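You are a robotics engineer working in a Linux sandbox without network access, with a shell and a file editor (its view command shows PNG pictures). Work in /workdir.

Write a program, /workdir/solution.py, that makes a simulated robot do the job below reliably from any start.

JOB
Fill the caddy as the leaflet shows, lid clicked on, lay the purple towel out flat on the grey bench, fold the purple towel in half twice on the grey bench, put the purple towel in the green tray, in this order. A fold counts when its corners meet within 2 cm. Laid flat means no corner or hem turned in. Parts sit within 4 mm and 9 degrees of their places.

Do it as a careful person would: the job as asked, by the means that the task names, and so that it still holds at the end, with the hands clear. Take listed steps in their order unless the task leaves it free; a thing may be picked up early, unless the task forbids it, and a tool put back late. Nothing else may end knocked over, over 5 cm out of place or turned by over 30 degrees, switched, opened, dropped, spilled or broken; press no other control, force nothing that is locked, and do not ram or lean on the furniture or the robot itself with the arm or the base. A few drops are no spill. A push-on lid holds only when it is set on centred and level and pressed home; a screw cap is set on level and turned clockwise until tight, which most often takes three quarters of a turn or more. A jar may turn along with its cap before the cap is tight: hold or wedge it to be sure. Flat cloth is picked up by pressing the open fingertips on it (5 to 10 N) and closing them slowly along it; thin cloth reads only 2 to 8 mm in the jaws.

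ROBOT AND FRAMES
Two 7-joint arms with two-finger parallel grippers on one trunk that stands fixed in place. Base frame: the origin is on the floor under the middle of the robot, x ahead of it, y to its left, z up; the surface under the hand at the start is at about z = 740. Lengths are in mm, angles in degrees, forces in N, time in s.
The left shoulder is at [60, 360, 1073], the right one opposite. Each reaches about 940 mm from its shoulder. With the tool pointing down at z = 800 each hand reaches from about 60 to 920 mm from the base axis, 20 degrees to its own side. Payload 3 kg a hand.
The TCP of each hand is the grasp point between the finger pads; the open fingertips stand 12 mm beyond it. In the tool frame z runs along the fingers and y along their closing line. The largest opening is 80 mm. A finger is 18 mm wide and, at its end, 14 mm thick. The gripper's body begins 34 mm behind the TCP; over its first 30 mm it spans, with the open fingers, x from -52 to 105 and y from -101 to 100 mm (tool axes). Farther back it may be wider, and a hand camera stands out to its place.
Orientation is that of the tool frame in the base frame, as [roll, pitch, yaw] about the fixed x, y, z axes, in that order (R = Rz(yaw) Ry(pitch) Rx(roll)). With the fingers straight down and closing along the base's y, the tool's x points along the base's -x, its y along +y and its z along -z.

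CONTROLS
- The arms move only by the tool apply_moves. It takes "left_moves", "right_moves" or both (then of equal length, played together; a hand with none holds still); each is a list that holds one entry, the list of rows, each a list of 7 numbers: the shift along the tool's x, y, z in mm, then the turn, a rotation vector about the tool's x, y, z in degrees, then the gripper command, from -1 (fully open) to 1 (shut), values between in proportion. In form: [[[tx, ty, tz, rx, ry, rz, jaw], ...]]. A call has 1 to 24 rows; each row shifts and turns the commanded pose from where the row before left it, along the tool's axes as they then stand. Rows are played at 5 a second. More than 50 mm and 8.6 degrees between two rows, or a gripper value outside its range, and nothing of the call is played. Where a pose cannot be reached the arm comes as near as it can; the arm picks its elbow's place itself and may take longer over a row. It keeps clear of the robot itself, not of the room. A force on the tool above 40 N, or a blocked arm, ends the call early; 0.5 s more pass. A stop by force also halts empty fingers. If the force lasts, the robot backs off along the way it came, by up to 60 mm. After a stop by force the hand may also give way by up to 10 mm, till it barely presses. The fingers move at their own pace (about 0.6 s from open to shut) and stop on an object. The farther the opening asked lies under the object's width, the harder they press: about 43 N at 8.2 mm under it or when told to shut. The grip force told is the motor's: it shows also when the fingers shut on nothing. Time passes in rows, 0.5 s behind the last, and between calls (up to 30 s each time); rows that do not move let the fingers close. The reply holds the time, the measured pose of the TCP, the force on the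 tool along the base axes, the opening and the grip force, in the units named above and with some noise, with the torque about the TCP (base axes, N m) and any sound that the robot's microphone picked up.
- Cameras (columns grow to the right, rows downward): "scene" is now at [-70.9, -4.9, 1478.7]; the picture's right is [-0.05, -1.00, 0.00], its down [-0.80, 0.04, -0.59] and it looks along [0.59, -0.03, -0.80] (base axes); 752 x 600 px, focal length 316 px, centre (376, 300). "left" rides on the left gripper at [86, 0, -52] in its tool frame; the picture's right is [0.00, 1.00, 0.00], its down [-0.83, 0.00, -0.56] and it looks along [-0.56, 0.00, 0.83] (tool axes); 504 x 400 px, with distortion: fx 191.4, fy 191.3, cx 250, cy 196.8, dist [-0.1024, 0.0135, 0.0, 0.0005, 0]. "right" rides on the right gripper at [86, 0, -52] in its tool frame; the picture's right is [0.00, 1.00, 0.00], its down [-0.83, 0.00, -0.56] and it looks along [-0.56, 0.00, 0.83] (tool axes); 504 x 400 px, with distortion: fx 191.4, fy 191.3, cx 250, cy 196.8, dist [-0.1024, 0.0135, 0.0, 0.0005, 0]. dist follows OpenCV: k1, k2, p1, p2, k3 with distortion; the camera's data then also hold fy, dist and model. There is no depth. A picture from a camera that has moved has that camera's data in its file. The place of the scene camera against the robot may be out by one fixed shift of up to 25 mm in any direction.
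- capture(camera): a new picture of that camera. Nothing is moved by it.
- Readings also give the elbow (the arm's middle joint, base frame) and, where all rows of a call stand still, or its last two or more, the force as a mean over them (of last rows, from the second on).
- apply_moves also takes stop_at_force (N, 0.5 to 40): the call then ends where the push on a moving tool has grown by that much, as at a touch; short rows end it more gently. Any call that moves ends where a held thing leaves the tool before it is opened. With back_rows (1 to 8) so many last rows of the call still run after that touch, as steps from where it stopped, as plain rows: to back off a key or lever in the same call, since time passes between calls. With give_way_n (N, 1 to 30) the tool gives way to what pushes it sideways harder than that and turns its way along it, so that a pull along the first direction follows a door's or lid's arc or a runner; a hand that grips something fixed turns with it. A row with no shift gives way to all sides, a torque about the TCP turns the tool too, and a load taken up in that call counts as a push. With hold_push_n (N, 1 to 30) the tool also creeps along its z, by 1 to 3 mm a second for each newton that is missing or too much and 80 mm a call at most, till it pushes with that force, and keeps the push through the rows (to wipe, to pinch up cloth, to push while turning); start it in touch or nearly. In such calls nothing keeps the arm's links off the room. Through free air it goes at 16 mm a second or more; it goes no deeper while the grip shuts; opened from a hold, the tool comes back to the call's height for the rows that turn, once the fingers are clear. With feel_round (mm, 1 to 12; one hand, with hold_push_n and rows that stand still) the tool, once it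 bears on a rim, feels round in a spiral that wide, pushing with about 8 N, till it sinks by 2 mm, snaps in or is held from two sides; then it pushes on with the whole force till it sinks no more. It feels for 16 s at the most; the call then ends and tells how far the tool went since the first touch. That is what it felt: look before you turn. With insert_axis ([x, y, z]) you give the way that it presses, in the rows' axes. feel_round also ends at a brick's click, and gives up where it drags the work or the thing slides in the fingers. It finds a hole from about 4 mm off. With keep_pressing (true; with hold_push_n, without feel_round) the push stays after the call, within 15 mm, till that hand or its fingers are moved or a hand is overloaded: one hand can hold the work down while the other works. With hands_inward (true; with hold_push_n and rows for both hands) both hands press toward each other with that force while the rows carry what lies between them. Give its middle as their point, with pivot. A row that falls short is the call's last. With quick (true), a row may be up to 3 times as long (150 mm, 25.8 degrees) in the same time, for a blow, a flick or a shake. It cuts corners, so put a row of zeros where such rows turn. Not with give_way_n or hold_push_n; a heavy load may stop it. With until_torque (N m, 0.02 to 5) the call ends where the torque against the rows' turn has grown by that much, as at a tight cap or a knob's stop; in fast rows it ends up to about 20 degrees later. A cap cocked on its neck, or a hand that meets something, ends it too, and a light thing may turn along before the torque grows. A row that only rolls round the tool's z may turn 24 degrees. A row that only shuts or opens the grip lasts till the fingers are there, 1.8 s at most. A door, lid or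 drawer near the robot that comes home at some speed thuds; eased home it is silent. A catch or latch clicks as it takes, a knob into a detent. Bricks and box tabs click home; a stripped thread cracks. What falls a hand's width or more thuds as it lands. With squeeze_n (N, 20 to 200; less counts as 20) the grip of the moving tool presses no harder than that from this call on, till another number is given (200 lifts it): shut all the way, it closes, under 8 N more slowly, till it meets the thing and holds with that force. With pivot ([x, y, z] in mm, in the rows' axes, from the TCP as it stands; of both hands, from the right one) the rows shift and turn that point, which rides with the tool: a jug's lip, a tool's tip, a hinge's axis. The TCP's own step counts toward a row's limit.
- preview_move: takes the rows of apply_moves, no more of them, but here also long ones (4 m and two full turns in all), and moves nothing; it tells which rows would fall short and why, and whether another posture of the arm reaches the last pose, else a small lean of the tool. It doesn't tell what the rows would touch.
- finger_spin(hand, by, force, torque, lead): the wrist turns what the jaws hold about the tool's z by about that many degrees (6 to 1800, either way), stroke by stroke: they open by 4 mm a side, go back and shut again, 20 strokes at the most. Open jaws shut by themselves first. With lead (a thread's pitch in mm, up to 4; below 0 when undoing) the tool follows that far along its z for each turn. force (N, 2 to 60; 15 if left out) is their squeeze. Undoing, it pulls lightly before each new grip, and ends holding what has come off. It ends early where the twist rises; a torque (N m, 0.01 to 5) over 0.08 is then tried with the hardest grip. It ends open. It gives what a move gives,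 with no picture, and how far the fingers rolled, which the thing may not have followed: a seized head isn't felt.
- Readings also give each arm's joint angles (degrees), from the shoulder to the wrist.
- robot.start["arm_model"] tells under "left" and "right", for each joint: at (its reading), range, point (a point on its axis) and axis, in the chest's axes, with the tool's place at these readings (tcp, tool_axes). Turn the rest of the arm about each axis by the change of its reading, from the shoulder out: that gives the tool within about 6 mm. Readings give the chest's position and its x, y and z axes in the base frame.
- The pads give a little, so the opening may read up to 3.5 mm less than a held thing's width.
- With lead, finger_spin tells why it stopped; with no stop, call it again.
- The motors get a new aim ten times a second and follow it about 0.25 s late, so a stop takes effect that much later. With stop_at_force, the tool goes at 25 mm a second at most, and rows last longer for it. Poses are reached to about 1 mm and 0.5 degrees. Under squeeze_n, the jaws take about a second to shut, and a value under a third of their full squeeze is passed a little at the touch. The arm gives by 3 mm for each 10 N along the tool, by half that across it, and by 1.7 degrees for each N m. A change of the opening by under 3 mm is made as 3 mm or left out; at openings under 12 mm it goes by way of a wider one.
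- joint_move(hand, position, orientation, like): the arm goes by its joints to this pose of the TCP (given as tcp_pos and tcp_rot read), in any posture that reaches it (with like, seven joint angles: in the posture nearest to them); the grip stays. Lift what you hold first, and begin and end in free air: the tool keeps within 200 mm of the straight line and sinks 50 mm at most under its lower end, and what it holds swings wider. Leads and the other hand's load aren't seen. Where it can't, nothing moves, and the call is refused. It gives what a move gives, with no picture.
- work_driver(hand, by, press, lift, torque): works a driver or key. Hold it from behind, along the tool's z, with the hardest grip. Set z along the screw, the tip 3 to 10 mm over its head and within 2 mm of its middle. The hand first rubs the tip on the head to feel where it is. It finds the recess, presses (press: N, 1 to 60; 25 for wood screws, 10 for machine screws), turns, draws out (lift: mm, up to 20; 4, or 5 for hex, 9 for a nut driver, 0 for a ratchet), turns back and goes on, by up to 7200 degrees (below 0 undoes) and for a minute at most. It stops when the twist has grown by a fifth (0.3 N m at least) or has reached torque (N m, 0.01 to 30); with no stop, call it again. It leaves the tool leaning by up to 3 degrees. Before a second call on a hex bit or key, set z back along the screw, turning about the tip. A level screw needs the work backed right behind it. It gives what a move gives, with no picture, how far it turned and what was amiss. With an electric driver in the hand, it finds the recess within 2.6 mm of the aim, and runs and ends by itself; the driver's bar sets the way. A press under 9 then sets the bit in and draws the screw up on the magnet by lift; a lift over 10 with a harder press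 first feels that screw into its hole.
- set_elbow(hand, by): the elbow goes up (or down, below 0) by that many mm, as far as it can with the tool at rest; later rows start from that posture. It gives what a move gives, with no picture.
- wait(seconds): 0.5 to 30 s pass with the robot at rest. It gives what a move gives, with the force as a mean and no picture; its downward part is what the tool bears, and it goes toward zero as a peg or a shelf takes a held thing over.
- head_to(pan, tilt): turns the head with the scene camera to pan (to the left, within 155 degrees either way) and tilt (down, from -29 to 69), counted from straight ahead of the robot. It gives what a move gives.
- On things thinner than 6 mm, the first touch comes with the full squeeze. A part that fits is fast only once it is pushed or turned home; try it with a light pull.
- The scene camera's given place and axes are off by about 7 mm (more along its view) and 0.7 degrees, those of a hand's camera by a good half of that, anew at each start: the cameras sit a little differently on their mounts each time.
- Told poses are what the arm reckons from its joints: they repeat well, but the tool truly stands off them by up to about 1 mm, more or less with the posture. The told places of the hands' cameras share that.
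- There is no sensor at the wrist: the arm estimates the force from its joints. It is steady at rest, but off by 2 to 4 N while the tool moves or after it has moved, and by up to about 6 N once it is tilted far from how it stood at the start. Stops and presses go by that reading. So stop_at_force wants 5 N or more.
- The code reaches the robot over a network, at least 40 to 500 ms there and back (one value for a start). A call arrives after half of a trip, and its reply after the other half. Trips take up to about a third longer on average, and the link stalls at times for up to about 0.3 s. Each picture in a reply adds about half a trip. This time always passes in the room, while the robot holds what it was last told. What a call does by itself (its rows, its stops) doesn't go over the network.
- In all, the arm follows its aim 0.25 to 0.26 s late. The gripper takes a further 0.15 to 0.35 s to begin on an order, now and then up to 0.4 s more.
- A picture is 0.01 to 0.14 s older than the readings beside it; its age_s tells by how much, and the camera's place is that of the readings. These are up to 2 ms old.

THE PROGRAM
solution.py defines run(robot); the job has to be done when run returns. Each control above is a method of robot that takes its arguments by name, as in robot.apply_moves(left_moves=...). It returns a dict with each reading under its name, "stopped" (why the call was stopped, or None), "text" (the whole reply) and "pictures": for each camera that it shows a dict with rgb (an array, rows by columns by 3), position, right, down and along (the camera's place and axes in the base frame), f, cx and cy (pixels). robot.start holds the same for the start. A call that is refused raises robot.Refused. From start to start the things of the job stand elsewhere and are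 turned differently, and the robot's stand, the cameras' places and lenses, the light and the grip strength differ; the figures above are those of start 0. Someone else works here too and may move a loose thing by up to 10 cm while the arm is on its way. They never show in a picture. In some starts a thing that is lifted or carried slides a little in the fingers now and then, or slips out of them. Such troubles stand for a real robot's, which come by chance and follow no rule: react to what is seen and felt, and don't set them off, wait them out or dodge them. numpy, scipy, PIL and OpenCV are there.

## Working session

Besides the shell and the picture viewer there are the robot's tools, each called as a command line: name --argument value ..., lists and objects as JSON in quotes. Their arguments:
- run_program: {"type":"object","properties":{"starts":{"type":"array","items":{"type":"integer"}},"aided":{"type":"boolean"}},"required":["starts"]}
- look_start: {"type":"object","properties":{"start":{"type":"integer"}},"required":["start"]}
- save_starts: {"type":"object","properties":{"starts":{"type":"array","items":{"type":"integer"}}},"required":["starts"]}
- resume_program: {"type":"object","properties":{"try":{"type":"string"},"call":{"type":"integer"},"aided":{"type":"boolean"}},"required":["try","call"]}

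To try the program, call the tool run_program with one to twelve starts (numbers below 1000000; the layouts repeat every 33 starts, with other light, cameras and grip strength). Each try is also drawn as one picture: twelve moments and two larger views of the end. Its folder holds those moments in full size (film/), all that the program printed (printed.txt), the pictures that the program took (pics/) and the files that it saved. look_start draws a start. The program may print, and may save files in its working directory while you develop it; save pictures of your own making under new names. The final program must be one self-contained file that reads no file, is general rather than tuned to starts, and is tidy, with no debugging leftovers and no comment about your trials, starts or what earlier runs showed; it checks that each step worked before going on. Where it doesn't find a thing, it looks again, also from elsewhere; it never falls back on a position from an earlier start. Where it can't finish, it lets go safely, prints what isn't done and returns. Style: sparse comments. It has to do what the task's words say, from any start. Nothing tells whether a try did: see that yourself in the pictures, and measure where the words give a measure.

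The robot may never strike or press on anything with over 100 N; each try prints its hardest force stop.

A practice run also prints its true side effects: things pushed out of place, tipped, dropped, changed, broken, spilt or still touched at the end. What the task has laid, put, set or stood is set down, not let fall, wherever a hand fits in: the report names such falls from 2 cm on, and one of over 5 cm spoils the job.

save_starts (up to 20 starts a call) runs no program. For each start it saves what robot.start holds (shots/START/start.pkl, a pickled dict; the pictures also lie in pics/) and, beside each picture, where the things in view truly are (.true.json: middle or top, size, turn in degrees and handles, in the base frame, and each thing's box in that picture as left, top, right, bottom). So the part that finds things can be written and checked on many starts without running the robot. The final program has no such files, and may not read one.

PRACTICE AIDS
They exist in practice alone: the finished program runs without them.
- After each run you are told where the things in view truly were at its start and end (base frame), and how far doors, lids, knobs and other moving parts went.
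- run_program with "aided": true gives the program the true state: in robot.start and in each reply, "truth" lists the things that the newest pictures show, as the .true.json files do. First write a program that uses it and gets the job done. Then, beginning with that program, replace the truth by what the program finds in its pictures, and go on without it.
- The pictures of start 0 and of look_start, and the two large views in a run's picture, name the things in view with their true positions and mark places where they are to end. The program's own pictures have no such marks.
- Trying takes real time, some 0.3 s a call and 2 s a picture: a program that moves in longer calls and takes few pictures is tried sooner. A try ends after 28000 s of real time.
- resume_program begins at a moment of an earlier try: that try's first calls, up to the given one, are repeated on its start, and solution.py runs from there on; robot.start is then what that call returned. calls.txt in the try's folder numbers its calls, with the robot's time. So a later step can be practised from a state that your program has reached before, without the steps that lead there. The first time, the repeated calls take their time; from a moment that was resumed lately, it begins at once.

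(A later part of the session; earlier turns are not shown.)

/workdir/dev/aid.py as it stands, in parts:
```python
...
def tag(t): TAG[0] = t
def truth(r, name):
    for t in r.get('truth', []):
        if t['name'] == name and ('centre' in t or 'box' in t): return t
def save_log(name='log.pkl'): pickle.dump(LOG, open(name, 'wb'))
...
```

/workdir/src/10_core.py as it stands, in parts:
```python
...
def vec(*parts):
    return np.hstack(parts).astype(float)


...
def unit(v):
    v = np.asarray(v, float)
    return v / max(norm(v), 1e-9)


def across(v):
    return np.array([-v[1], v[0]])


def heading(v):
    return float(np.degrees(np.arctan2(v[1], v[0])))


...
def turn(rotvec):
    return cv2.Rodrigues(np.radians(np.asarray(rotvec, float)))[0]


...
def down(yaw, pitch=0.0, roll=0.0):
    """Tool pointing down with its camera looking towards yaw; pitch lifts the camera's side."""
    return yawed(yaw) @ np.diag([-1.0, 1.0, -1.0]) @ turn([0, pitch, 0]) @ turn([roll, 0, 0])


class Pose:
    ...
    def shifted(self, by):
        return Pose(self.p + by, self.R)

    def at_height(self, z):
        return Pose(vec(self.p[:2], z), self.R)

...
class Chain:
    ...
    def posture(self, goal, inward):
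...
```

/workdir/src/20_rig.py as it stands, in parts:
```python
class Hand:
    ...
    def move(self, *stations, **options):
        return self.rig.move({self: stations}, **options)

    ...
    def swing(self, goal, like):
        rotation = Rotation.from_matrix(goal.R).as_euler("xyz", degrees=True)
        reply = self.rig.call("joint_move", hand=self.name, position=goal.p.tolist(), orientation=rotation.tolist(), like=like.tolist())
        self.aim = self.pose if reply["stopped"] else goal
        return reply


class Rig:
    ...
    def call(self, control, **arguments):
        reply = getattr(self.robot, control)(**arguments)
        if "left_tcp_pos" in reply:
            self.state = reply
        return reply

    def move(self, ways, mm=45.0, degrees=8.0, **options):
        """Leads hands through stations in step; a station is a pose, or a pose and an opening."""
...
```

run_program --starts '[0,2,3,4]' --aided true

```text
start 0: the program ran to its end; ended at 24 s after 19 calls; force stops 0; side effects: none; picture: runs/011_start0/film.png
truly, at the start (base frame, mm): hand cream jar middle [453.0, -273.0, 765.0], turned -90.0 degrees; nail oil bottle middle [478.0, -388.0, 781.0], turned 14.0 degrees; sanding block middle [317.0, -133.0, 752.0], turned -132.0 degrees; nail file middle [316.0, -375.0, 805.0], turned -90.0 degrees; cuticle stick middle [316.0, -412.0, 805.0], turned -90.0 degrees; dotting pen middle [318.0, -452.0, 806.0], turned -90.0 degrees; dusting brush middle [450.0, -451.0, 787.0], turned -55.0 degrees; cream jar lid middle [395.0, -294.0, 754.0], turned -84.0 degrees; purple towel middle [444.0, -51.0, 754.0], its own corners [[460.0, -40.0, 743.0], [557.0, -128.0, 746.0], [391.0, -208.0, 750.0], [326.0,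 45.0, 743.0]], 46% lying open; grey bench top [648.0, -48.0, 740.0], turned -90.0 degrees; green tray top [496.0, 298.0, 744.0], turned -81.0 degrees; caddy leaflet middle [783.0, -66.0, 873.0], turned -87.0 degrees; wooden caddy middle [558.0, -353.0, 762.0], turned -90.0 degrees; caddy work board middle [453.0, -353.0, 755.0], turned -90.0 degrees; green tray middle [496.0, 298.0, 749.0], turned -81.0 degrees; pink t-shirt middle [762.0, 385.0, 775.0], its own corners (two of the hem, then the upper outer ends) [[786.0, 325.0, 741.0], [739.0, 376.0, 741.0], [772.0, 493.0, 741.0], [801.0, 410.0, 741.0]], the middle of its top edge [784.0, 401.0, 817.0], 17% lying open
truly, at the end (base frame, mm): hand cream jar middle [453.0, -273.0, 765.0], turned -90.0 degrees; nail oil bottle middle [478.0, -388.0, 781.0], turned 14.0 degrees; sanding block middle [317.0, -133.0, 752.0], turned -132.0 degrees; nail file middle [316.0, -375.0, 805.0], turned -90.0 degrees; cuticle stick middle [316.0, -412.0, 805.0], turned -90.0 degrees; dotting pen middle [318.0, -452.0, 806.0], turned -90.0 degrees; dusting brush middle [450.0, -451.0, 787.0], turned -55.0 degrees; cream jar lid middle [395.0, -294.0, 754.0], turned -84.0 degrees; purple towel middle [444.0, -51.0, 754.0], its own corners [[460.0, -40.0, 743.0], [557.0, -128.0, 746.0], [391.0, -208.0, 750.0], [326.0, 45.0, 743.0]], 46% lying open; grey bench top [648.0, -48.0, 740.0], turned -90.0 degrees; green tray top [496.0, 298.0, 744.0], turned -81.0 degrees; wooden caddy middle [558.0, -353.0, 762.0], turned -90.0 degrees; caddy work board middle [453.0, -353.0, 755.0], turned -90.0 degrees; caddy leaflet middle [783.0, -66.0, 873.0], turned -87.0 degrees; green tray middle [496.0, 298.0, 749.0], turned -81.0 degrees
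#1 look joint  t=1.1  | r p[500.3, -330.0, 1000.6] f[0.9, -0.3, -1.3] gap 80.2 gf 0 real 2
[  1.  -12.7   2.9 144.1   0.8  48.8   3.3] [ 3.90450058e+00 -1.27663958e+01  2.20192125e-02  1.44237617e+02
  8.65264883e-03  4.85302725e+01  3.92160430e+00]
#3 look apply  t=2.4  | r p[399.4, -353.1, 959.4] f[0.1, -0.5, -0.2] gap 80.2 gf 0 real 4
#5 look joint  t=4.4  | r p[590.4, -352.6, 900.2] f[1.5, 0.0, -0.3] gap 80.2 gf 0 real 7
[  2.2  12.   -1.4 131.1   0.5  37.    0.5] [ 205.9 -356.  1365. ]
#7 look joint  t=7.1  | r p[557.8, -333.1, 900.3] f[1.5, 0.3, 0.4] gap 80.2 gf 0 real 11
[  0.7   7.6   2.4 137.6  -0.6  34.6 -76.6] [ 183.8 -355.1 1375. ]
#9 look joint  t=11.3  | r p[557.7, -372.8, 899.7] f[-0.3, -1.0, 1.7] gap 80.2 gf 0 real 16
[  4.3   7.5  -5.6 137.9   1.4  34.4  67.4] [ 183.  -358.8 1376.1]
#11 look joint  t=13.8  | r p[559.6, -353.0, 900.2] f[2.6, 0.4, 0.1] gap 80.2 gf 0 real 20
[ -1.   16.2   1.8 121.5  -0.4  62.1   1.1] [ 227.9 -360.  1353.1]
#13 body joint  t=15.5  | r p[479.9, -199.8, 949.9] f[0.3, -0.6, 0.0] gap 80.2 gf 0 real 24
[ 123.10276891    2.17640313  -93.33963764  138.17842472   79.34423278
   44.48764172 -122.03312601]
#14 body joint  t=19.8  | l p[479.9, 30.2, 989.6] f[0.0, 1.0, 1.4] gap 80.2 gf 0 real 29
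#16 body apply  t=22.9  | r p[479.9, -200.0, 949.8] f[-0.4, 0.0, -2.0] gap 29.6 gf 0 real 34
#18 body apply  t=24.3  | r p[479.8, -200.1, 949.8] f[-0.5, 0.0, -2.1] gap 80.2 gf 0 real 36

start 2: the program ran to its end; ended at 26 s after 19 calls; force stops 0; side effects: none; picture: runs/011_start2/film.png
truly, at the start (base frame, mm): hand cream jar middle [453.0, -173.0, 765.0], turned -90.0 degrees; nail oil bottle middle [467.0, -333.0, 781.0], turned 31.0 degrees; sanding block middle [312.0, -219.0, 760.0], turned -17.0 degrees; nail file middle [316.0, -275.0, 805.0], turned -90.0 degrees; cuticle stick middle [317.0, -312.0, 805.0], turned -90.0 degrees; dotting pen middle [318.0, -352.0, 806.0], turned -90.0 degrees; dusting brush middle [399.0, -278.0, 787.0], turned -48.0 degrees; cream jar lid middle [388.0, -213.0, 754.0], turned -90.0 degrees; purple towel middle [444.0, 48.0, 754.0], its own corners [[460.0, 60.0, 743.0], [557.0, -28.0, 746.0], [390.0, -109.0, 743.0], [325.0, 146.0, 743.0]], 48% lying open; grey bench top [648.0, 52.0, 740.0], turned -90.0 degrees; green tray top [485.0, 397.0, 744.0], turned -112.0 degrees; wooden caddy middle [558.0, -253.0, 762.0], turned -90.0 degrees; caddy work board middle [453.0, -253.0, 755.0], turned -90.0 degrees; green tray middle [485.0, 397.0, 749.0], turned -112.0 degrees; laundry bin middle [800.0, -341.0, 770.0], turned -89.0 degrees; caddy leaflet middle [792.0, 26.0, 873.0], turned -79.0 degrees
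truly, at the end (base frame, mm): hand cream jar middle [453.0, -173.0, 765.0], turned -90.0 degrees; nail oil bottle middle [467.0, -333.0, 781.0], turned 31.0 degrees; sanding block middle [312.0, -219.0, 760.0], turned -17.0 degrees; nail file middle [316.0, -275.0, 805.0], turned -90.0 degrees; cuticle stick middle [317.0, -312.0, 805.0], turned -90.0 degrees; dotting pen middle [318.0, -352.0, 806.0], turned -90.0 degrees; dusting brush middle [399.0, -278.0, 787.0], turned -48.0 degrees; cream jar lid middle [388.0, -213.0, 754.0], turned -90.0 degrees; purple towel middle [444.0, 48.0, 754.0], its own corners [[460.0, 60.0, 743.0], [557.0, -28.0, 746.0], [390.0, -109.0, 743.0], [325.0, 146.0, 743.0]], 48% lying open; grey bench top [648.0, 52.0, 740.0], turned -90.0 degrees; green tray top [485.0, 397.0, 744.0], turned -112.0 degrees; wooden caddy middle [558.0, -253.0, 762.0], turned -90.0 degrees; caddy work board middle [453.0, -253.0, 755.0], turned -90.0 degrees; caddy leaflet middle [792.0, 26.0, 873.0], turned -79.0 degrees; laundry bin middle [800.0, -341.0, 770.0], turned -89.0 degrees; green tray middle [485.0, 397.0, 749.0], turned -112.0 degrees
#1 look joint  t=1.1  | r p[500.1, -329.7, 1000.5] f[0.0, -0.1, 1.1] gap 80.0 gf 0 real 1
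[ 3.600e+00 -1.280e+01  2.000e-01  1.442e+02  1.000e-01  4.860e+01
  3.800e+00] [ 3.89342459e+00 -1.27726619e+01  5.72986659e-03  1.44222041e+02
  3.80547306e-03  4.85549565e+01  3.89565600e+00]
#3 look apply  t=2.7  | r p[399.9, -253.0, 960.1] f[0.4, 0.5, 0.1] gap 80.0 gf 0 real 4
#5 look joint  t=4.8  | r p[590.4, -253.0, 900.2] f[0.6, -1.1, -0.2] gap 80.0 gf 0 real 7
[ 10.7  13.3   0.7 129.1  -0.2  37.4  11.7] [ 210.  -330.8 1360.9]
#7 look joint  t=7.6  | r p[557.7, -233.5, 899.8] f[1.1, -0.3, -0.1] gap 80.0 gf 0 real 11
[ 12.1   9.7   2.2 134.6  -0.5  35.7 -65.7] [ 190.9 -329.  1371. ]
#9 look joint  t=12.1  | r p[558.0, -272.6, 900.1] f[1.3, -1.1, -0.8] gap 80.0 gf 0 real 18
[ 12.    8.6  -2.  136.2   0.7  35.2  79.4] [ 186.1 -336.  1373.1]
#11 look joint  t=14.8  | r p[560.3, -253.0, 900.0] f[0.5, -1.4, -0.4] gap 80.0 gf 0 real 22
[ 12.6  17.9  -1.8 119.    4.8  62.9   7.8] [ 232.  -324.  1348.1]
#13 body joint  t=16.6  | r p[479.7, -200.1, 950.4] f[0.4, -0.7, 0.1] gap 80.0 gf 0 real 25
[ 123.76655478    2.17647642  -93.97646134  138.18058037   79.33699858
   44.47862496 -121.9992279 ]
#14 body joint  t=20.8  | l p[480.1, 30.0, 990.2] f[-0.3, -3.8, -0.6] gap 80.0 gf 0 real 31
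#16 body apply  t=24.1  | r p[480.1, -200.0, 950.1] f[1.3, -1.0, -0.5] gap 30.1 gf 0 real 36
#18 body apply  t=25.7  | r p[480.2, -200.1, 950.1] f[1.3, -1.1, -0.5] gap 80.0 gf 0 real 38

start 3: the program ran to its end; ended at 30 s after 19 calls; force stops 0; side effects: none; picture: runs/011_start3/film.png
truly, at the start (base frame, mm): hand cream jar middle [324.0, -325.0, 765.0], turned 42.0 degrees; nail oil bottle middle [464.0, -378.0, 781.0], turned 76.0 degrees; sanding block middle [277.0, -195.0, 752.0], turned -120.0 degrees; nail file middle [316.0, -375.0, 805.0], turned -90.0 degrees; cuticle stick middle [316.0, -412.0, 805.0], turned -90.0 degrees; dotting pen middle [318.0, -452.0, 806.0], turned -90.0 degrees; dusting brush middle [470.0, -326.0, 787.0], turned 6.0 degrees; cream jar lid middle [388.0, -313.0, 754.0], turned -90.0 degrees; purple towel middle [444.0, -52.0, 754.0], its own corners [[460.0, -40.0, 743.0], [557.0, -128.0, 746.0], [390.0, -209.0, 743.0], [326.0, 46.0, 743.0]], 48% lying open; grey bench top [648.0, -48.0, 740.0], turned -90.0 degrees; green tray top [424.0, 226.0, 744.0], turned -107.0 degrees; wooden caddy middle [558.0, -353.0, 762.0], turned -90.0 degrees; caddy work board middle [453.0, -353.0, 755.0], turned -90.0 degrees; green tray middle [424.0, 226.0, 749.0], turned -107.0 degrees; caddy leaflet middle [749.0, 5.0, 873.0], turned -98.0 degrees
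truly, at the end (base frame, mm): hand cream jar middle [324.0, -325.0, 765.0], turned 42.0 degrees; nail oil bottle middle [464.0, -378.0, 781.0], turned 76.0 degrees; sanding block middle [277.0, -195.0, 752.0], turned -120.0 degrees; nail file middle [316.0, -375.0, 805.0], turned -90.0 degrees; cuticle stick middle [316.0, -412.0, 805.0], turned -90.0 degrees; dotting pen middle [318.0, -452.0, 806.0], turned -90.0 degrees; dusting brush middle [470.0, -326.0, 787.0], turned 6.0 degrees; cream jar lid middle [388.0, -313.0, 754.0], turned -90.0 degrees; purple towel middle [444.0, -52.0, 754.0], its own corners [[460.0, -40.0, 743.0], [557.0, -128.0, 746.0], [390.0, -209.0, 743.0], [326.0, 46.0, 743.0]], 48% lying open; grey bench top [648.0, -48.0, 740.0], turned -90.0 degrees; green tray top [424.0, 226.0, 744.0], turned -107.0 degrees; wooden caddy middle [558.0, -353.0, 762.0], turned -90.0 degrees; caddy work board middle [453.0, -353.0, 755.0], turned -90.0 degrees; caddy leaflet middle [749.0, 5.0, 873.0], turned -98.0 degrees; green tray middle [424.0, 226.0, 749.0], turned -107.0 degrees
#1 look joint  t=1.3  | r p[500.1, -329.7, 1000.2] f[-0.9, -1.3, 0.7] gap 80.1 gf 0 real 2
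[  0.7 -12.7   3.2 144.1   1.   48.6   3.4] [ 3.93493987e+00 -1.27966267e+01 -3.56116966e-02  1.44263574e+02
 -1.60167353e-02  4.85301238e+01  3.91015321e+00]
#3 look apply  t=3.1  | r p[399.7, -353.2, 959.4] f[0.1, 0.0, 0.6] gap 80.1 gf 0 real 4
#5 look joint  t=5.5  | r p[590.0, -352.9, 900.1] f[-1.9, 0.3, 2.0] gap 80.1 gf 0 real 8
[  2.3  11.9  -1.5 131.2   0.6  36.9   0.6] [ 206.  -355.9 1365.1]
#7 look joint  t=8.8  | r p[557.9, -333.1, 900.0] f[0.0, -1.7, -0.4] gap 80.1 gf 0 real 12
[  0.9   7.5   2.2 137.8  -0.5  34.4 -76.7] [ 183.1 -355.  1375. ]
#9 look joint  t=13.6  | r p[557.8, -373.2, 900.1] f[-1.1, 1.1, 0.3] gap 80.1 gf 0 real 18
[  4.    7.6  -5.5 137.6   1.3  34.9  67.5] [ 183.  -358.8 1375. ]
#11 look joint  t=16.5  | r p[560.5, -353.2, 900.1] f[-0.3, 0.7, 0.1] gap 80.1 gf 0 real 23
[ -1.2  16.4   2.  121.3  -0.3  62.1   1. ] [ 228.  -360.9 1352.9]
#13 body joint  t=18.6  | r p[479.3, -199.8, 950.2] f[-1.2, -0.6, -0.8] gap 80.1 gf 0 real 27
[ 124.16322632    2.18443698  -94.36292994  138.18411231   79.34197287
   44.47467915 -121.9917286 ]
#14 body joint  t=23.3  | l p[479.7, 29.9, 990.1] f[0.6, -0.4, 2.0] gap 80.1 gf 0 real 32
#16 body apply  t=27.0  | r p[480.3, -199.9, 950.4] f[-0.5, -0.4, 1.0] gap 30.1 gf 0 real 37
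#18 body apply  t=29.2  | r p[480.3, -200.0, 950.4] f[-0.6, -0.4, 1.0] gap 79.6 gf 0 real 41

start 4: the program ran to its end; ended at 25 s after 19 calls; force stops 0; side effects: none; picture: runs/011_start4/film.png
truly, at the start (base frame, mm): hand cream jar middle [453.0, -173.0, 765.0], turned -90.0 degrees; nail oil bottle middle [444.0, -232.0, 781.0], turned -46.0 degrees; sanding block middle [313.0, -140.0, 760.0], turned -54.0 degrees; nail file middle [316.0, -275.0, 805.0], turned -90.0 degrees; cuticle stick middle [317.0, -312.0, 805.0], turned -90.0 degrees; dotting pen middle [318.0, -352.0, 806.0], turned -90.0 degrees; dusting brush middle [460.0, -331.0, 787.0], turned 59.0 degrees; cream jar lid middle [388.0, -213.0, 754.0], turned -90.0 degrees; purple towel middle [444.0, 48.0, 754.0], its own corners [[460.0, 60.0, 743.0], [557.0, -28.0, 746.0], [390.0, -109.0, 743.0], [325.0, 146.0, 743.0]], 48% lying open; grey bench top [648.0, 52.0, 740.0], turned -90.0 degrees; green tray top [474.0, 350.0, 744.0], turned -80.0 degrees; caddy work board middle [453.0, -253.0, 755.0], turned -90.0 degrees; wooden caddy middle [558.0, -253.0, 762.0], turned -90.0 degrees; green tray middle [474.0, 350.0, 749.0], turned -80.0 degrees; caddy leaflet middle [802.0, -56.0, 873.0], turned -94.0 degrees
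truly, at the end (base frame, mm): hand cream jar middle [453.0, -173.0, 765.0], turned -90.0 degrees; nail oil bottle middle [444.0, -232.0, 781.0], turned -46.0 degrees; sanding block middle [313.0, -140.0, 760.0], turned -54.0 degrees; nail file middle [316.0, -275.0, 805.0], turned -90.0 degrees; cuticle stick middle [317.0, -312.0, 805.0], turned -90.0 degrees; dotting pen middle [318.0, -352.0, 806.0], turned -90.0 degrees; dusting brush middle [460.0, -331.0, 787.0], turned 59.0 degrees; cream jar lid middle [388.0, -213.0, 754.0], turned -90.0 degrees; purple towel middle [444.0, 48.0, 754.0], its own corners [[460.0, 60.0, 743.0], [557.0, -28.0, 746.0], [390.0, -109.0, 743.0], [325.0, 146.0, 743.0]], 48% lying open; grey bench top [648.0, 52.0, 740.0], turned -90.0 degrees; green tray top [474.0, 350.0, 744.0], turned -80.0 degrees; wooden caddy middle [558.0, -253.0, 762.0], turned -90.0 degrees; caddy work board middle [453.0, -253.0, 755.0], turned -90.0 degrees; caddy leaflet middle [802.0, -56.0, 873.0], turned -94.0 degrees; green tray middle [474.0, 350.0, 749.0], turned -80.0 degrees; laundry bin middle [792.0, -419.0, 770.0], turned -88.0 degrees
#1 look joint  t=1.2  | r p[500.9, -330.2, 1000.0] f[-0.1, -0.1, 0.4] gap 80.1 gf 0 real 2
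[  3.4 -12.6   0.5 144.    0.2  48.8   3.7] [ 3.91310858e+00 -1.27775524e+01 -1.76344306e-02  1.44218969e+02
  6.41928136e-05  4.85577425e+01  3.89928318e+00]
#3 look apply  t=2.6  | r p[399.8, -253.1, 959.6] f[1.0, -1.3, 0.6] gap 80.1 gf 0 real 4
#5 look joint  t=4.6  | r p[590.6, -252.3, 900.1] f[0.1, -1.3, 0.8] gap 80.1 gf 0 real 7
[ 11.1  13.5   0.3 128.8   0.2  37.9  11.3] [ 211.1 -330.  1361. ]
#7 look joint  t=7.2  | r p[558.5, -232.7, 900.2] f[-0.5, 0.1, 0.0] gap 80.1 gf 0 real 11
[ 12.7   9.7   1.6 134.5  -0.4  35.6 -65.5] [ 191.1 -328.1 1370. ]
#9 look joint  t=11.5  | r p[557.7, -273.2, 900.4] f[0.8, 0.2, 0.1] gap 80.1 gf 0 real 17
[ 13.4   8.5  -3.5 136.4   0.7  34.9  79.5] [ 185.9 -335.  1373. ]
#11 look joint  t=14.0  | r p[560.1, -253.2, 899.4] f[0.9, -0.1, 0.2] gap 80.1 gf 0 real 21
[ 12.4  18.1  -1.6 118.9   4.8  63.1   7.8] [ 232.9 -324.1 1348. ]
#13 body joint  t=15.6  | r p[479.8, -199.7, 950.1] f[0.4, 0.2, 0.6] gap 80.1 gf 0 real 24
[ 124.51621642    2.16861449  -94.7069439   138.19888449   79.33106803
   44.46663719 -121.97812705]
#14 body joint  t=19.8  | l p[479.9, 29.9, 989.9] f[0.6, 0.2, 1.6] gap 80.1 gf 0 real 29
#16 body apply  t=22.9  | r p[479.8, -200.1, 949.7] f[0.1, -0.3, 0.8] gap 29.9 gf 0 real 35
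#18 body apply  t=24.5  | r p[479.8, -199.9, 950.0] f[-0.1, -0.1, 0.8] gap 79.6 gf 0 real 37
```

```bash
cd /workdir; ls runs
```

```text
003_start1
004_start1
005_start13
006_start13
007_start13
008_start13
009_start13
010_start13
011_start0
011_start2
011_start3
011_start4
```

```bash
cd /workdir; for d in runs/011*; do stat -c '%y %n' $d/pics/000_scene.png $d/pics/002_right.png $d/log.pkl $d/film.png; done; python3 - <<'E'
import cv2,numpy as np
ims=[cv2.imread('runs/011_start0/pics/%s_left.png'%n) for n in ('015','017','019')]
ims=[cv2.resize(i[20:300,100:400],None,fx=2,fy=2,interpolation=cv2.INTER_CUBIC)[::-1,::-1] for i in ims]
cv2.imwrite('pics/a.png',np.hstack(ims))
E
```

```text
1970-01-01 00:00:00.000000000 +0000 runs/011_start0/pics/000_scene.png
1970-01-01 00:00:00.000000000 +0000 runs/011_start0/pics/002_right.png
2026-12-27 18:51:00.647359754 +0000 runs/011_start0/log.pkl
1970-01-01 00:00:00.000000000 +0000 runs/011_start0/film.png
1970-01-01 00:00:00.000000000 +0000 runs/011_start2/pics/000_scene.png
1970-01-01 00:00:00.000000000 +0000 runs/011_start2/pics/002_right.png
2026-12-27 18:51:02.763359659 +0000 runs/011_start2/log.pkl
1970-01-01 00:00:00.000000000 +0000 runs/011_start2/film.png
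1970-01-01 00:00:00.000000000 +0000 runs/011_start3/pics/000_scene.png
1970-01-01 00:00:00.000000000 +0000 runs/011_start3/pics/002_right.png
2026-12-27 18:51:05.543359534 +0000 runs/011_start3/log.pkl
1970-01-01 00:00:00.000000000 +0000 runs/011_start3/film.png
1970-01-01 00:00:00.000000000 +0000 runs/011_start4/pics/000_scene.png
1970-01-01 00:00:00.000000000 +0000 runs/011_start4/pics/002_right.png
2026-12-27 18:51:01.667359708 +0000 runs/011_start4/log.pkl
1970-01-01 00:00:00.000000000 +0000 runs/011_start4/film.png[ WARN:0@0.034] global loadsave.cpp:275 findDecoder imread_('runs/011_start0/pics/015_left.png'): can't open/read file: check file path/integrity
[ WARN:0@0.034] global loadsave.cpp:275 findDecoder imread_('runs/011_start0/pics/017_left.png'): can't open/read file: check file path/integrity
[ WARN:0@0.034] global loadsave.cpp:275 findDecoder imread_('runs/011_start0/pics/019_left.png'): can't open/read file: check file path/integrity
Traceback (most recent call last):
  File "<stdin>", line 3, in <module>
TypeError: 'NoneType' object is not subscriptable
```

View /workdir/pics/a.png

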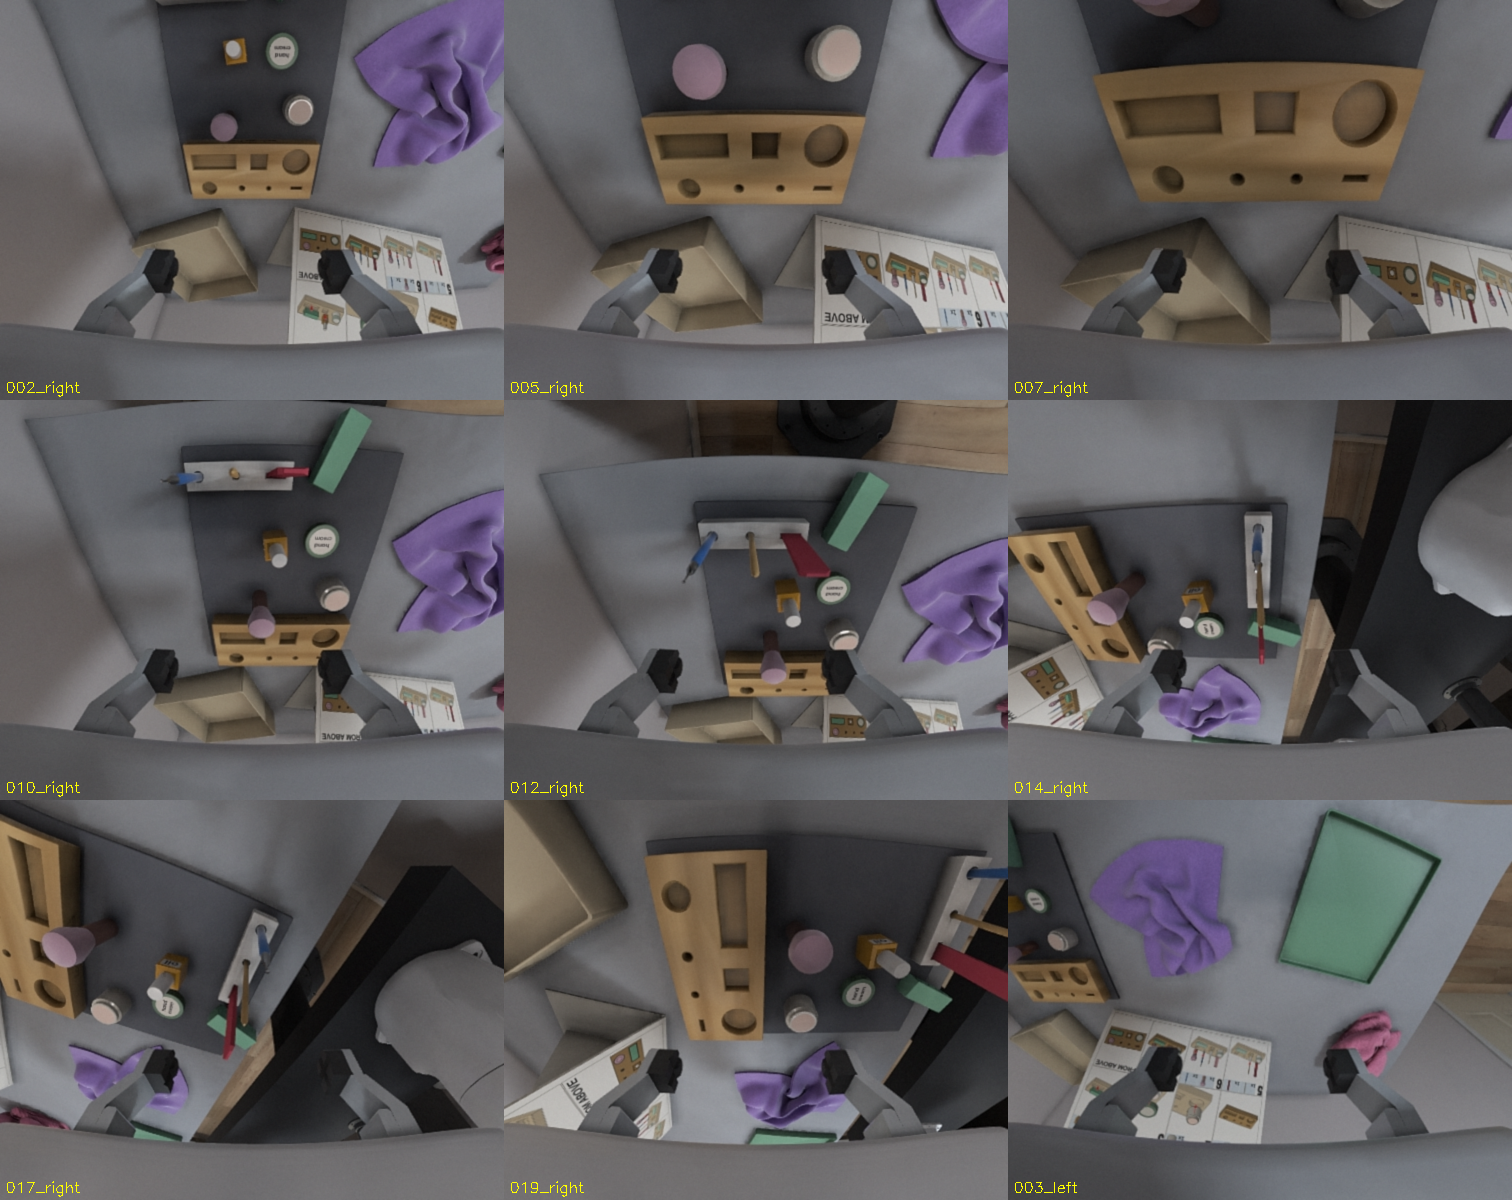

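```bash
cd /workdir; ls runs/011_start0/pics/*.png | xargs -n1 basename | tr '\n' ' '; python3 - <<'E'
import cv2,numpy as np,pickle
L=pickle.load(open('runs/011_start0/log.pkl','rb'))
ims=[e[2]['pictures']['left']['rgb'][...,::-1] for e in L if e[1]=='left']
ims=[cv2.resize(i[20:300,100:400],None,fx=2,fy=2,interpolation=cv2.INTER_CUBIC) for i in ims]
cv2.imwrite('pics/a.png',np.hstack(ims))
E
```

```text
000_left.png 000_right.png 000_scene.png 002_right.png 004_right.png 006_right.png 009_right.png 011_right.png 014_right.png 018_left.png 020_left.png 022_left.png 
```

View /workdir/pics/a.png

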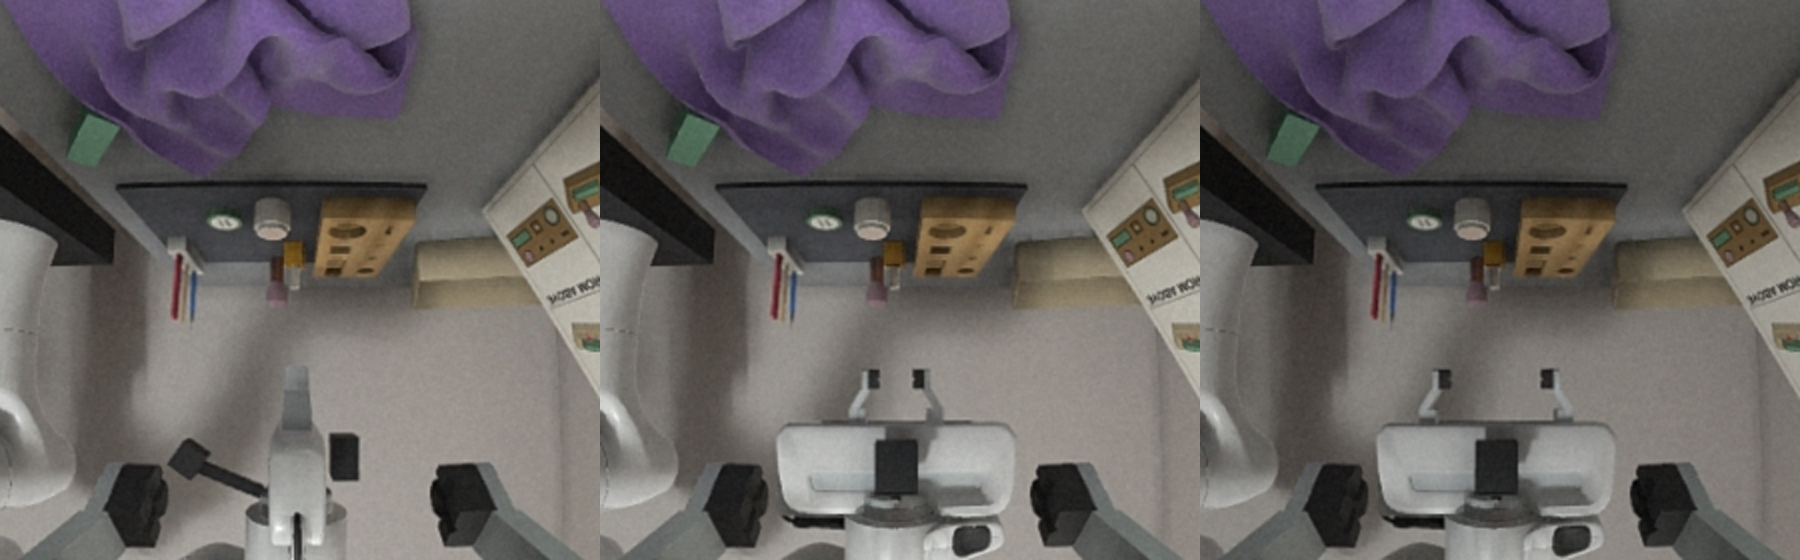

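```bash
cd /workdir && cat >> dev/aid.py <<'E'
import os, re, builtins
START = int(re.search(r'start(\d+)', os.getcwd()).group(1)) if re.search(r'start(\d+)', os.getcwd()) else 0
_out = open('out.txt', 'w')
def print(*a, flush=True): builtins.print(*a, file=_out, flush=True)
E
cat > dev/tw.py <<'E'
def tw(rig, name, cam='scene'):
    tag(name)
    t = truth(rig.call('capture', camera=cam), 'purple towel')
    if t is None and cam == 'scene': return tw(rig, name, 'left')
    print('TOWEL', name, '#%d' % rig.n, t and (np.array(t['own_corners']).astype(int).tolist(), t['lies_open'], t['top_z']))
    return t
def own(t): return np.array(t['own_corners'])
def to(hand, goal, inward=0):
    q = hand.chain.posture(goal, inward)
    if q is None: print('no posture'); hand.move(goal)
    else: hand.swing(goal, q)
def close_on(rig, hands, force=7, n=12, pre=4, drift=None):
    ways = {}
    for h in hands:
        o = h.opening
        os_ = [o] * pre + list(np.linspace(o, 0, n + 1)[1:]) + [0, 0]
        d = np.zeros(3) if drift is None else drift[h]
        ways[h] = [(h.aim.shifted(h.aim.R[:, 0] * 0.1 * (i % 2) + d * (o - x) / o), x) for i, x in enumerate(os_)]
    r = rig.move(ways, hold_push_n=force)
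    if r['stopped']: rig.move({h: [(h.aim, 0)] * 2 for h in hands})
def look(rig, name, c):
    L = rig.left
    L.move(Pose([c[0] + 60, c[1], 930], down(0)))
    return tw(rig, name, 'left')
def flatten(rig, spread=False):
    L, R = rig.left, rig.right
    c = own(tw(rig, 'start'))[:, :2]
    e = unit(c[3] - c[2]); n = -across(e)
    pr, pl = c[2] + 20 * e + 25 * n, c[3] - 20 * e + 25 * n
    a = heading(e)
    gr, gl = Pose(vec(pr, 759), down(a)), Pose(vec(pl, 759), down(a - 180))
    to(R, gr.at_height(900)); to(L, gl.at_height(900))
    rig.move({R: [(gr, 40)], L: [(gl, 40)]})
    close_on(rig, [R, L])
    mid = c.mean(0)[1] + 20
    def both(x, z, o=0): return (Pose([x, mid - 116, z], down(90)), o), (Pose([x, mid + 116, z], down(-90)), o)
    def run(pts, **kw):
        w = [both(*p) for p in pts]
        rig.move({R: [s[0] for s in w], L: [s[1] for s in w]}, **kw)
    rig.move({R: [gr.at_height(820)], L: [gl.at_height(820)]}, mm=25)
    run([(450, 1075), (640, 1075)], mm=32)
    run([(600, 1035), (540, 990), (450, 895), (350, 790), (318, 760)], mm=22)
    if spread:
        run([(318, 757), (318, 757, 15), (318, 757, 30), (318, 757, 45), (318, 757, 55), (318, 757, 55), (318, 820, 55), (380, 920, 55)], mm=35)
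    else:
        run([(318, 760, 40), (318, 760, 40), (318, 820, 40), (380, 920, 40)], mm=35)
    return own(tw(rig, 'flat'))[:, :2]
def fold1(rig, c, roll=0, bias=0):
    L, R = rig.left, rig.right
    u = unit(c[0] + c[1] - c[2] - c[3]); v = across(u); a = heading(v)
    pr, pl = (c[1] + c[2]) / 2 + 26 * v + bias * u, (c[0] + c[3]) / 2 - 26 * v + bias * u
    def run(pts, **kw):
        rig.move({h: [(Pose(vec(p + f * u, z), turn(vec(-v * r, 0)) @ down(y)), o) for f, z, r, o in pts] for h, p, y in ((R, pr, a), (L, pl, a - 180))}, **kw)
    run([(0, 850, 0, 50), (0, 759, 0, 50)])
    close_on(rig, [R, L])
    tw(rig, 'pinched1')
    run([(0, 800, 0, 0), (50, 928, 0, 0), (90, 928, 0, 0)], mm=28)
    tw(rig, 'hang1')
    run([(50, 885, roll / 2, 0), (0, 845, roll, 0), (-70, 785, roll, 0), (-100, 764, roll, 0)], mm=20)
    run([(-100, 766, roll, 30), (-100, 766, roll, 30), (-115, 820, 0, 30), (-20, 930, 0, 30)], mm=35)
    R.move(Pose([450, pr[1] - 220, 1000], down(45)))
    return look(rig, 'fold1', c.mean(0)), u, v
E
cat > dev/e2.py <<'E'
VARS = [dict(kind='mid', d=35, o=70, roll=0), dict(kind='mid', d=35, o=70, roll=40), dict(kind='mid', d=60, o=80, roll=40), dict(kind='mid', d=80, o=80, roll=40, force=12),
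        dict(kind='mid', d=60, o=55, roll=40, force=12), dict(kind='end', d=85, o=60, out=8, roll=6), dict(kind='end', d=85, o=80, out=-10, roll=0, force=10), dict(kind='end', d=110, o=70, out=12, roll=8)]
def run(robot):
    rig = Rig(robot); L, R = rig.left, rig.right
    k = START // 33 - 1; V = VARS[k]; print('VAR', V)
    try:
        c = flatten(rig, spread=k % 2 == 1)
        t, u, v = fold1(rig, c, roll=[0, 0, 15, 15][k % 4])
        c = own(t)[:, :2]
        spine = c.mean(0) - 158 * u
        a = heading(u)
        if V['kind'] == 'mid':
            p = spine + V['d'] * u
            def P(f, z, r=0, o=0): return (Pose(vec(p + f * v, z), turn(vec(-u * r, 0)) @ down(a)), o)
            L.move(P(0, 850, 0, V['o']), P(0, 763, 0, V['o']))
            close_on(rig, [L], force=V.get('force', 8), n=17)
            tw(rig, 'pinched2', 'left')
            r = V['roll']
            L.move(P(0, 800), P(-20, 905), P(-50, 905, r), mm=25)
            tw(rig, 'hang2')
            L.move(P(-20, 865, r), P(20, 830, r), P(70, 797 if r else 785, r), P(90, 775, r * 0.6), mm=18)
            tw(rig, 'down2')
            L.move(P(90, 777, r * 0.6, 45), P(90, 777, r * 0.6, 45), P(115, 830, r * 0.3, 45), P(100, 900, 0, 45), mm=30)
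        else:
            end = (c[1] + c[2]) / 2
            p = end - (158 - V['d']) * u + v * (V['o'] / 2 - V['out'])
            def P(f, z, r=0, o=0): return (Pose(vec(p + f * v, z), turn(vec(u * r, 0)) @ down(a)), o)
            L.move(P(0, 850, V['roll'], V['o']), P(0, 761, V['roll'], V['o']))
            close_on(rig, [L], force=V.get('force', 8), n=17, drift={L: vec(v * V['o'] / 2 * (V['out'] > 0), 0)})
            tw(rig, 'pinched2', 'left')
            f0 = V['o'] / 2 * (V['out'] > 0); f1 = 275 - 50 - (V['o'] / 2 - V['out'])
            L.move(P(f0, 790), P(f0 + 35, 835), P((f0 + f1) / 2 + 10, 850, 10), mm=20)
            tw(rig, 'hang2')
            L.move(P(f1 - 25, 825, 20), P(f1, 790, 25), mm=18)
            tw(rig, 'down2')
            L.move(P(f1, 790, 25, 40), P(f1, 790, 25, 40), P(f1 + 5, 840, 10, 40), P(f1, 900, 0, 40), mm=25)
        c = own(look(rig, 'fold2', c.mean(0) - 80 * u + 50 * v))[:, :2]
        print('RESULT', np.round((c - c.mean(0)) @ np.array([u, v]).T).astype(int).tolist())
    finally:
        save_log()
E
cat src/10_core.py src/20_rig.py dev/aid.py dev/tw.py dev/e2.py > solution.py; python3 -c "import ast;ast.parse(open('solution.py').read())"
```

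```text
(no output)
```

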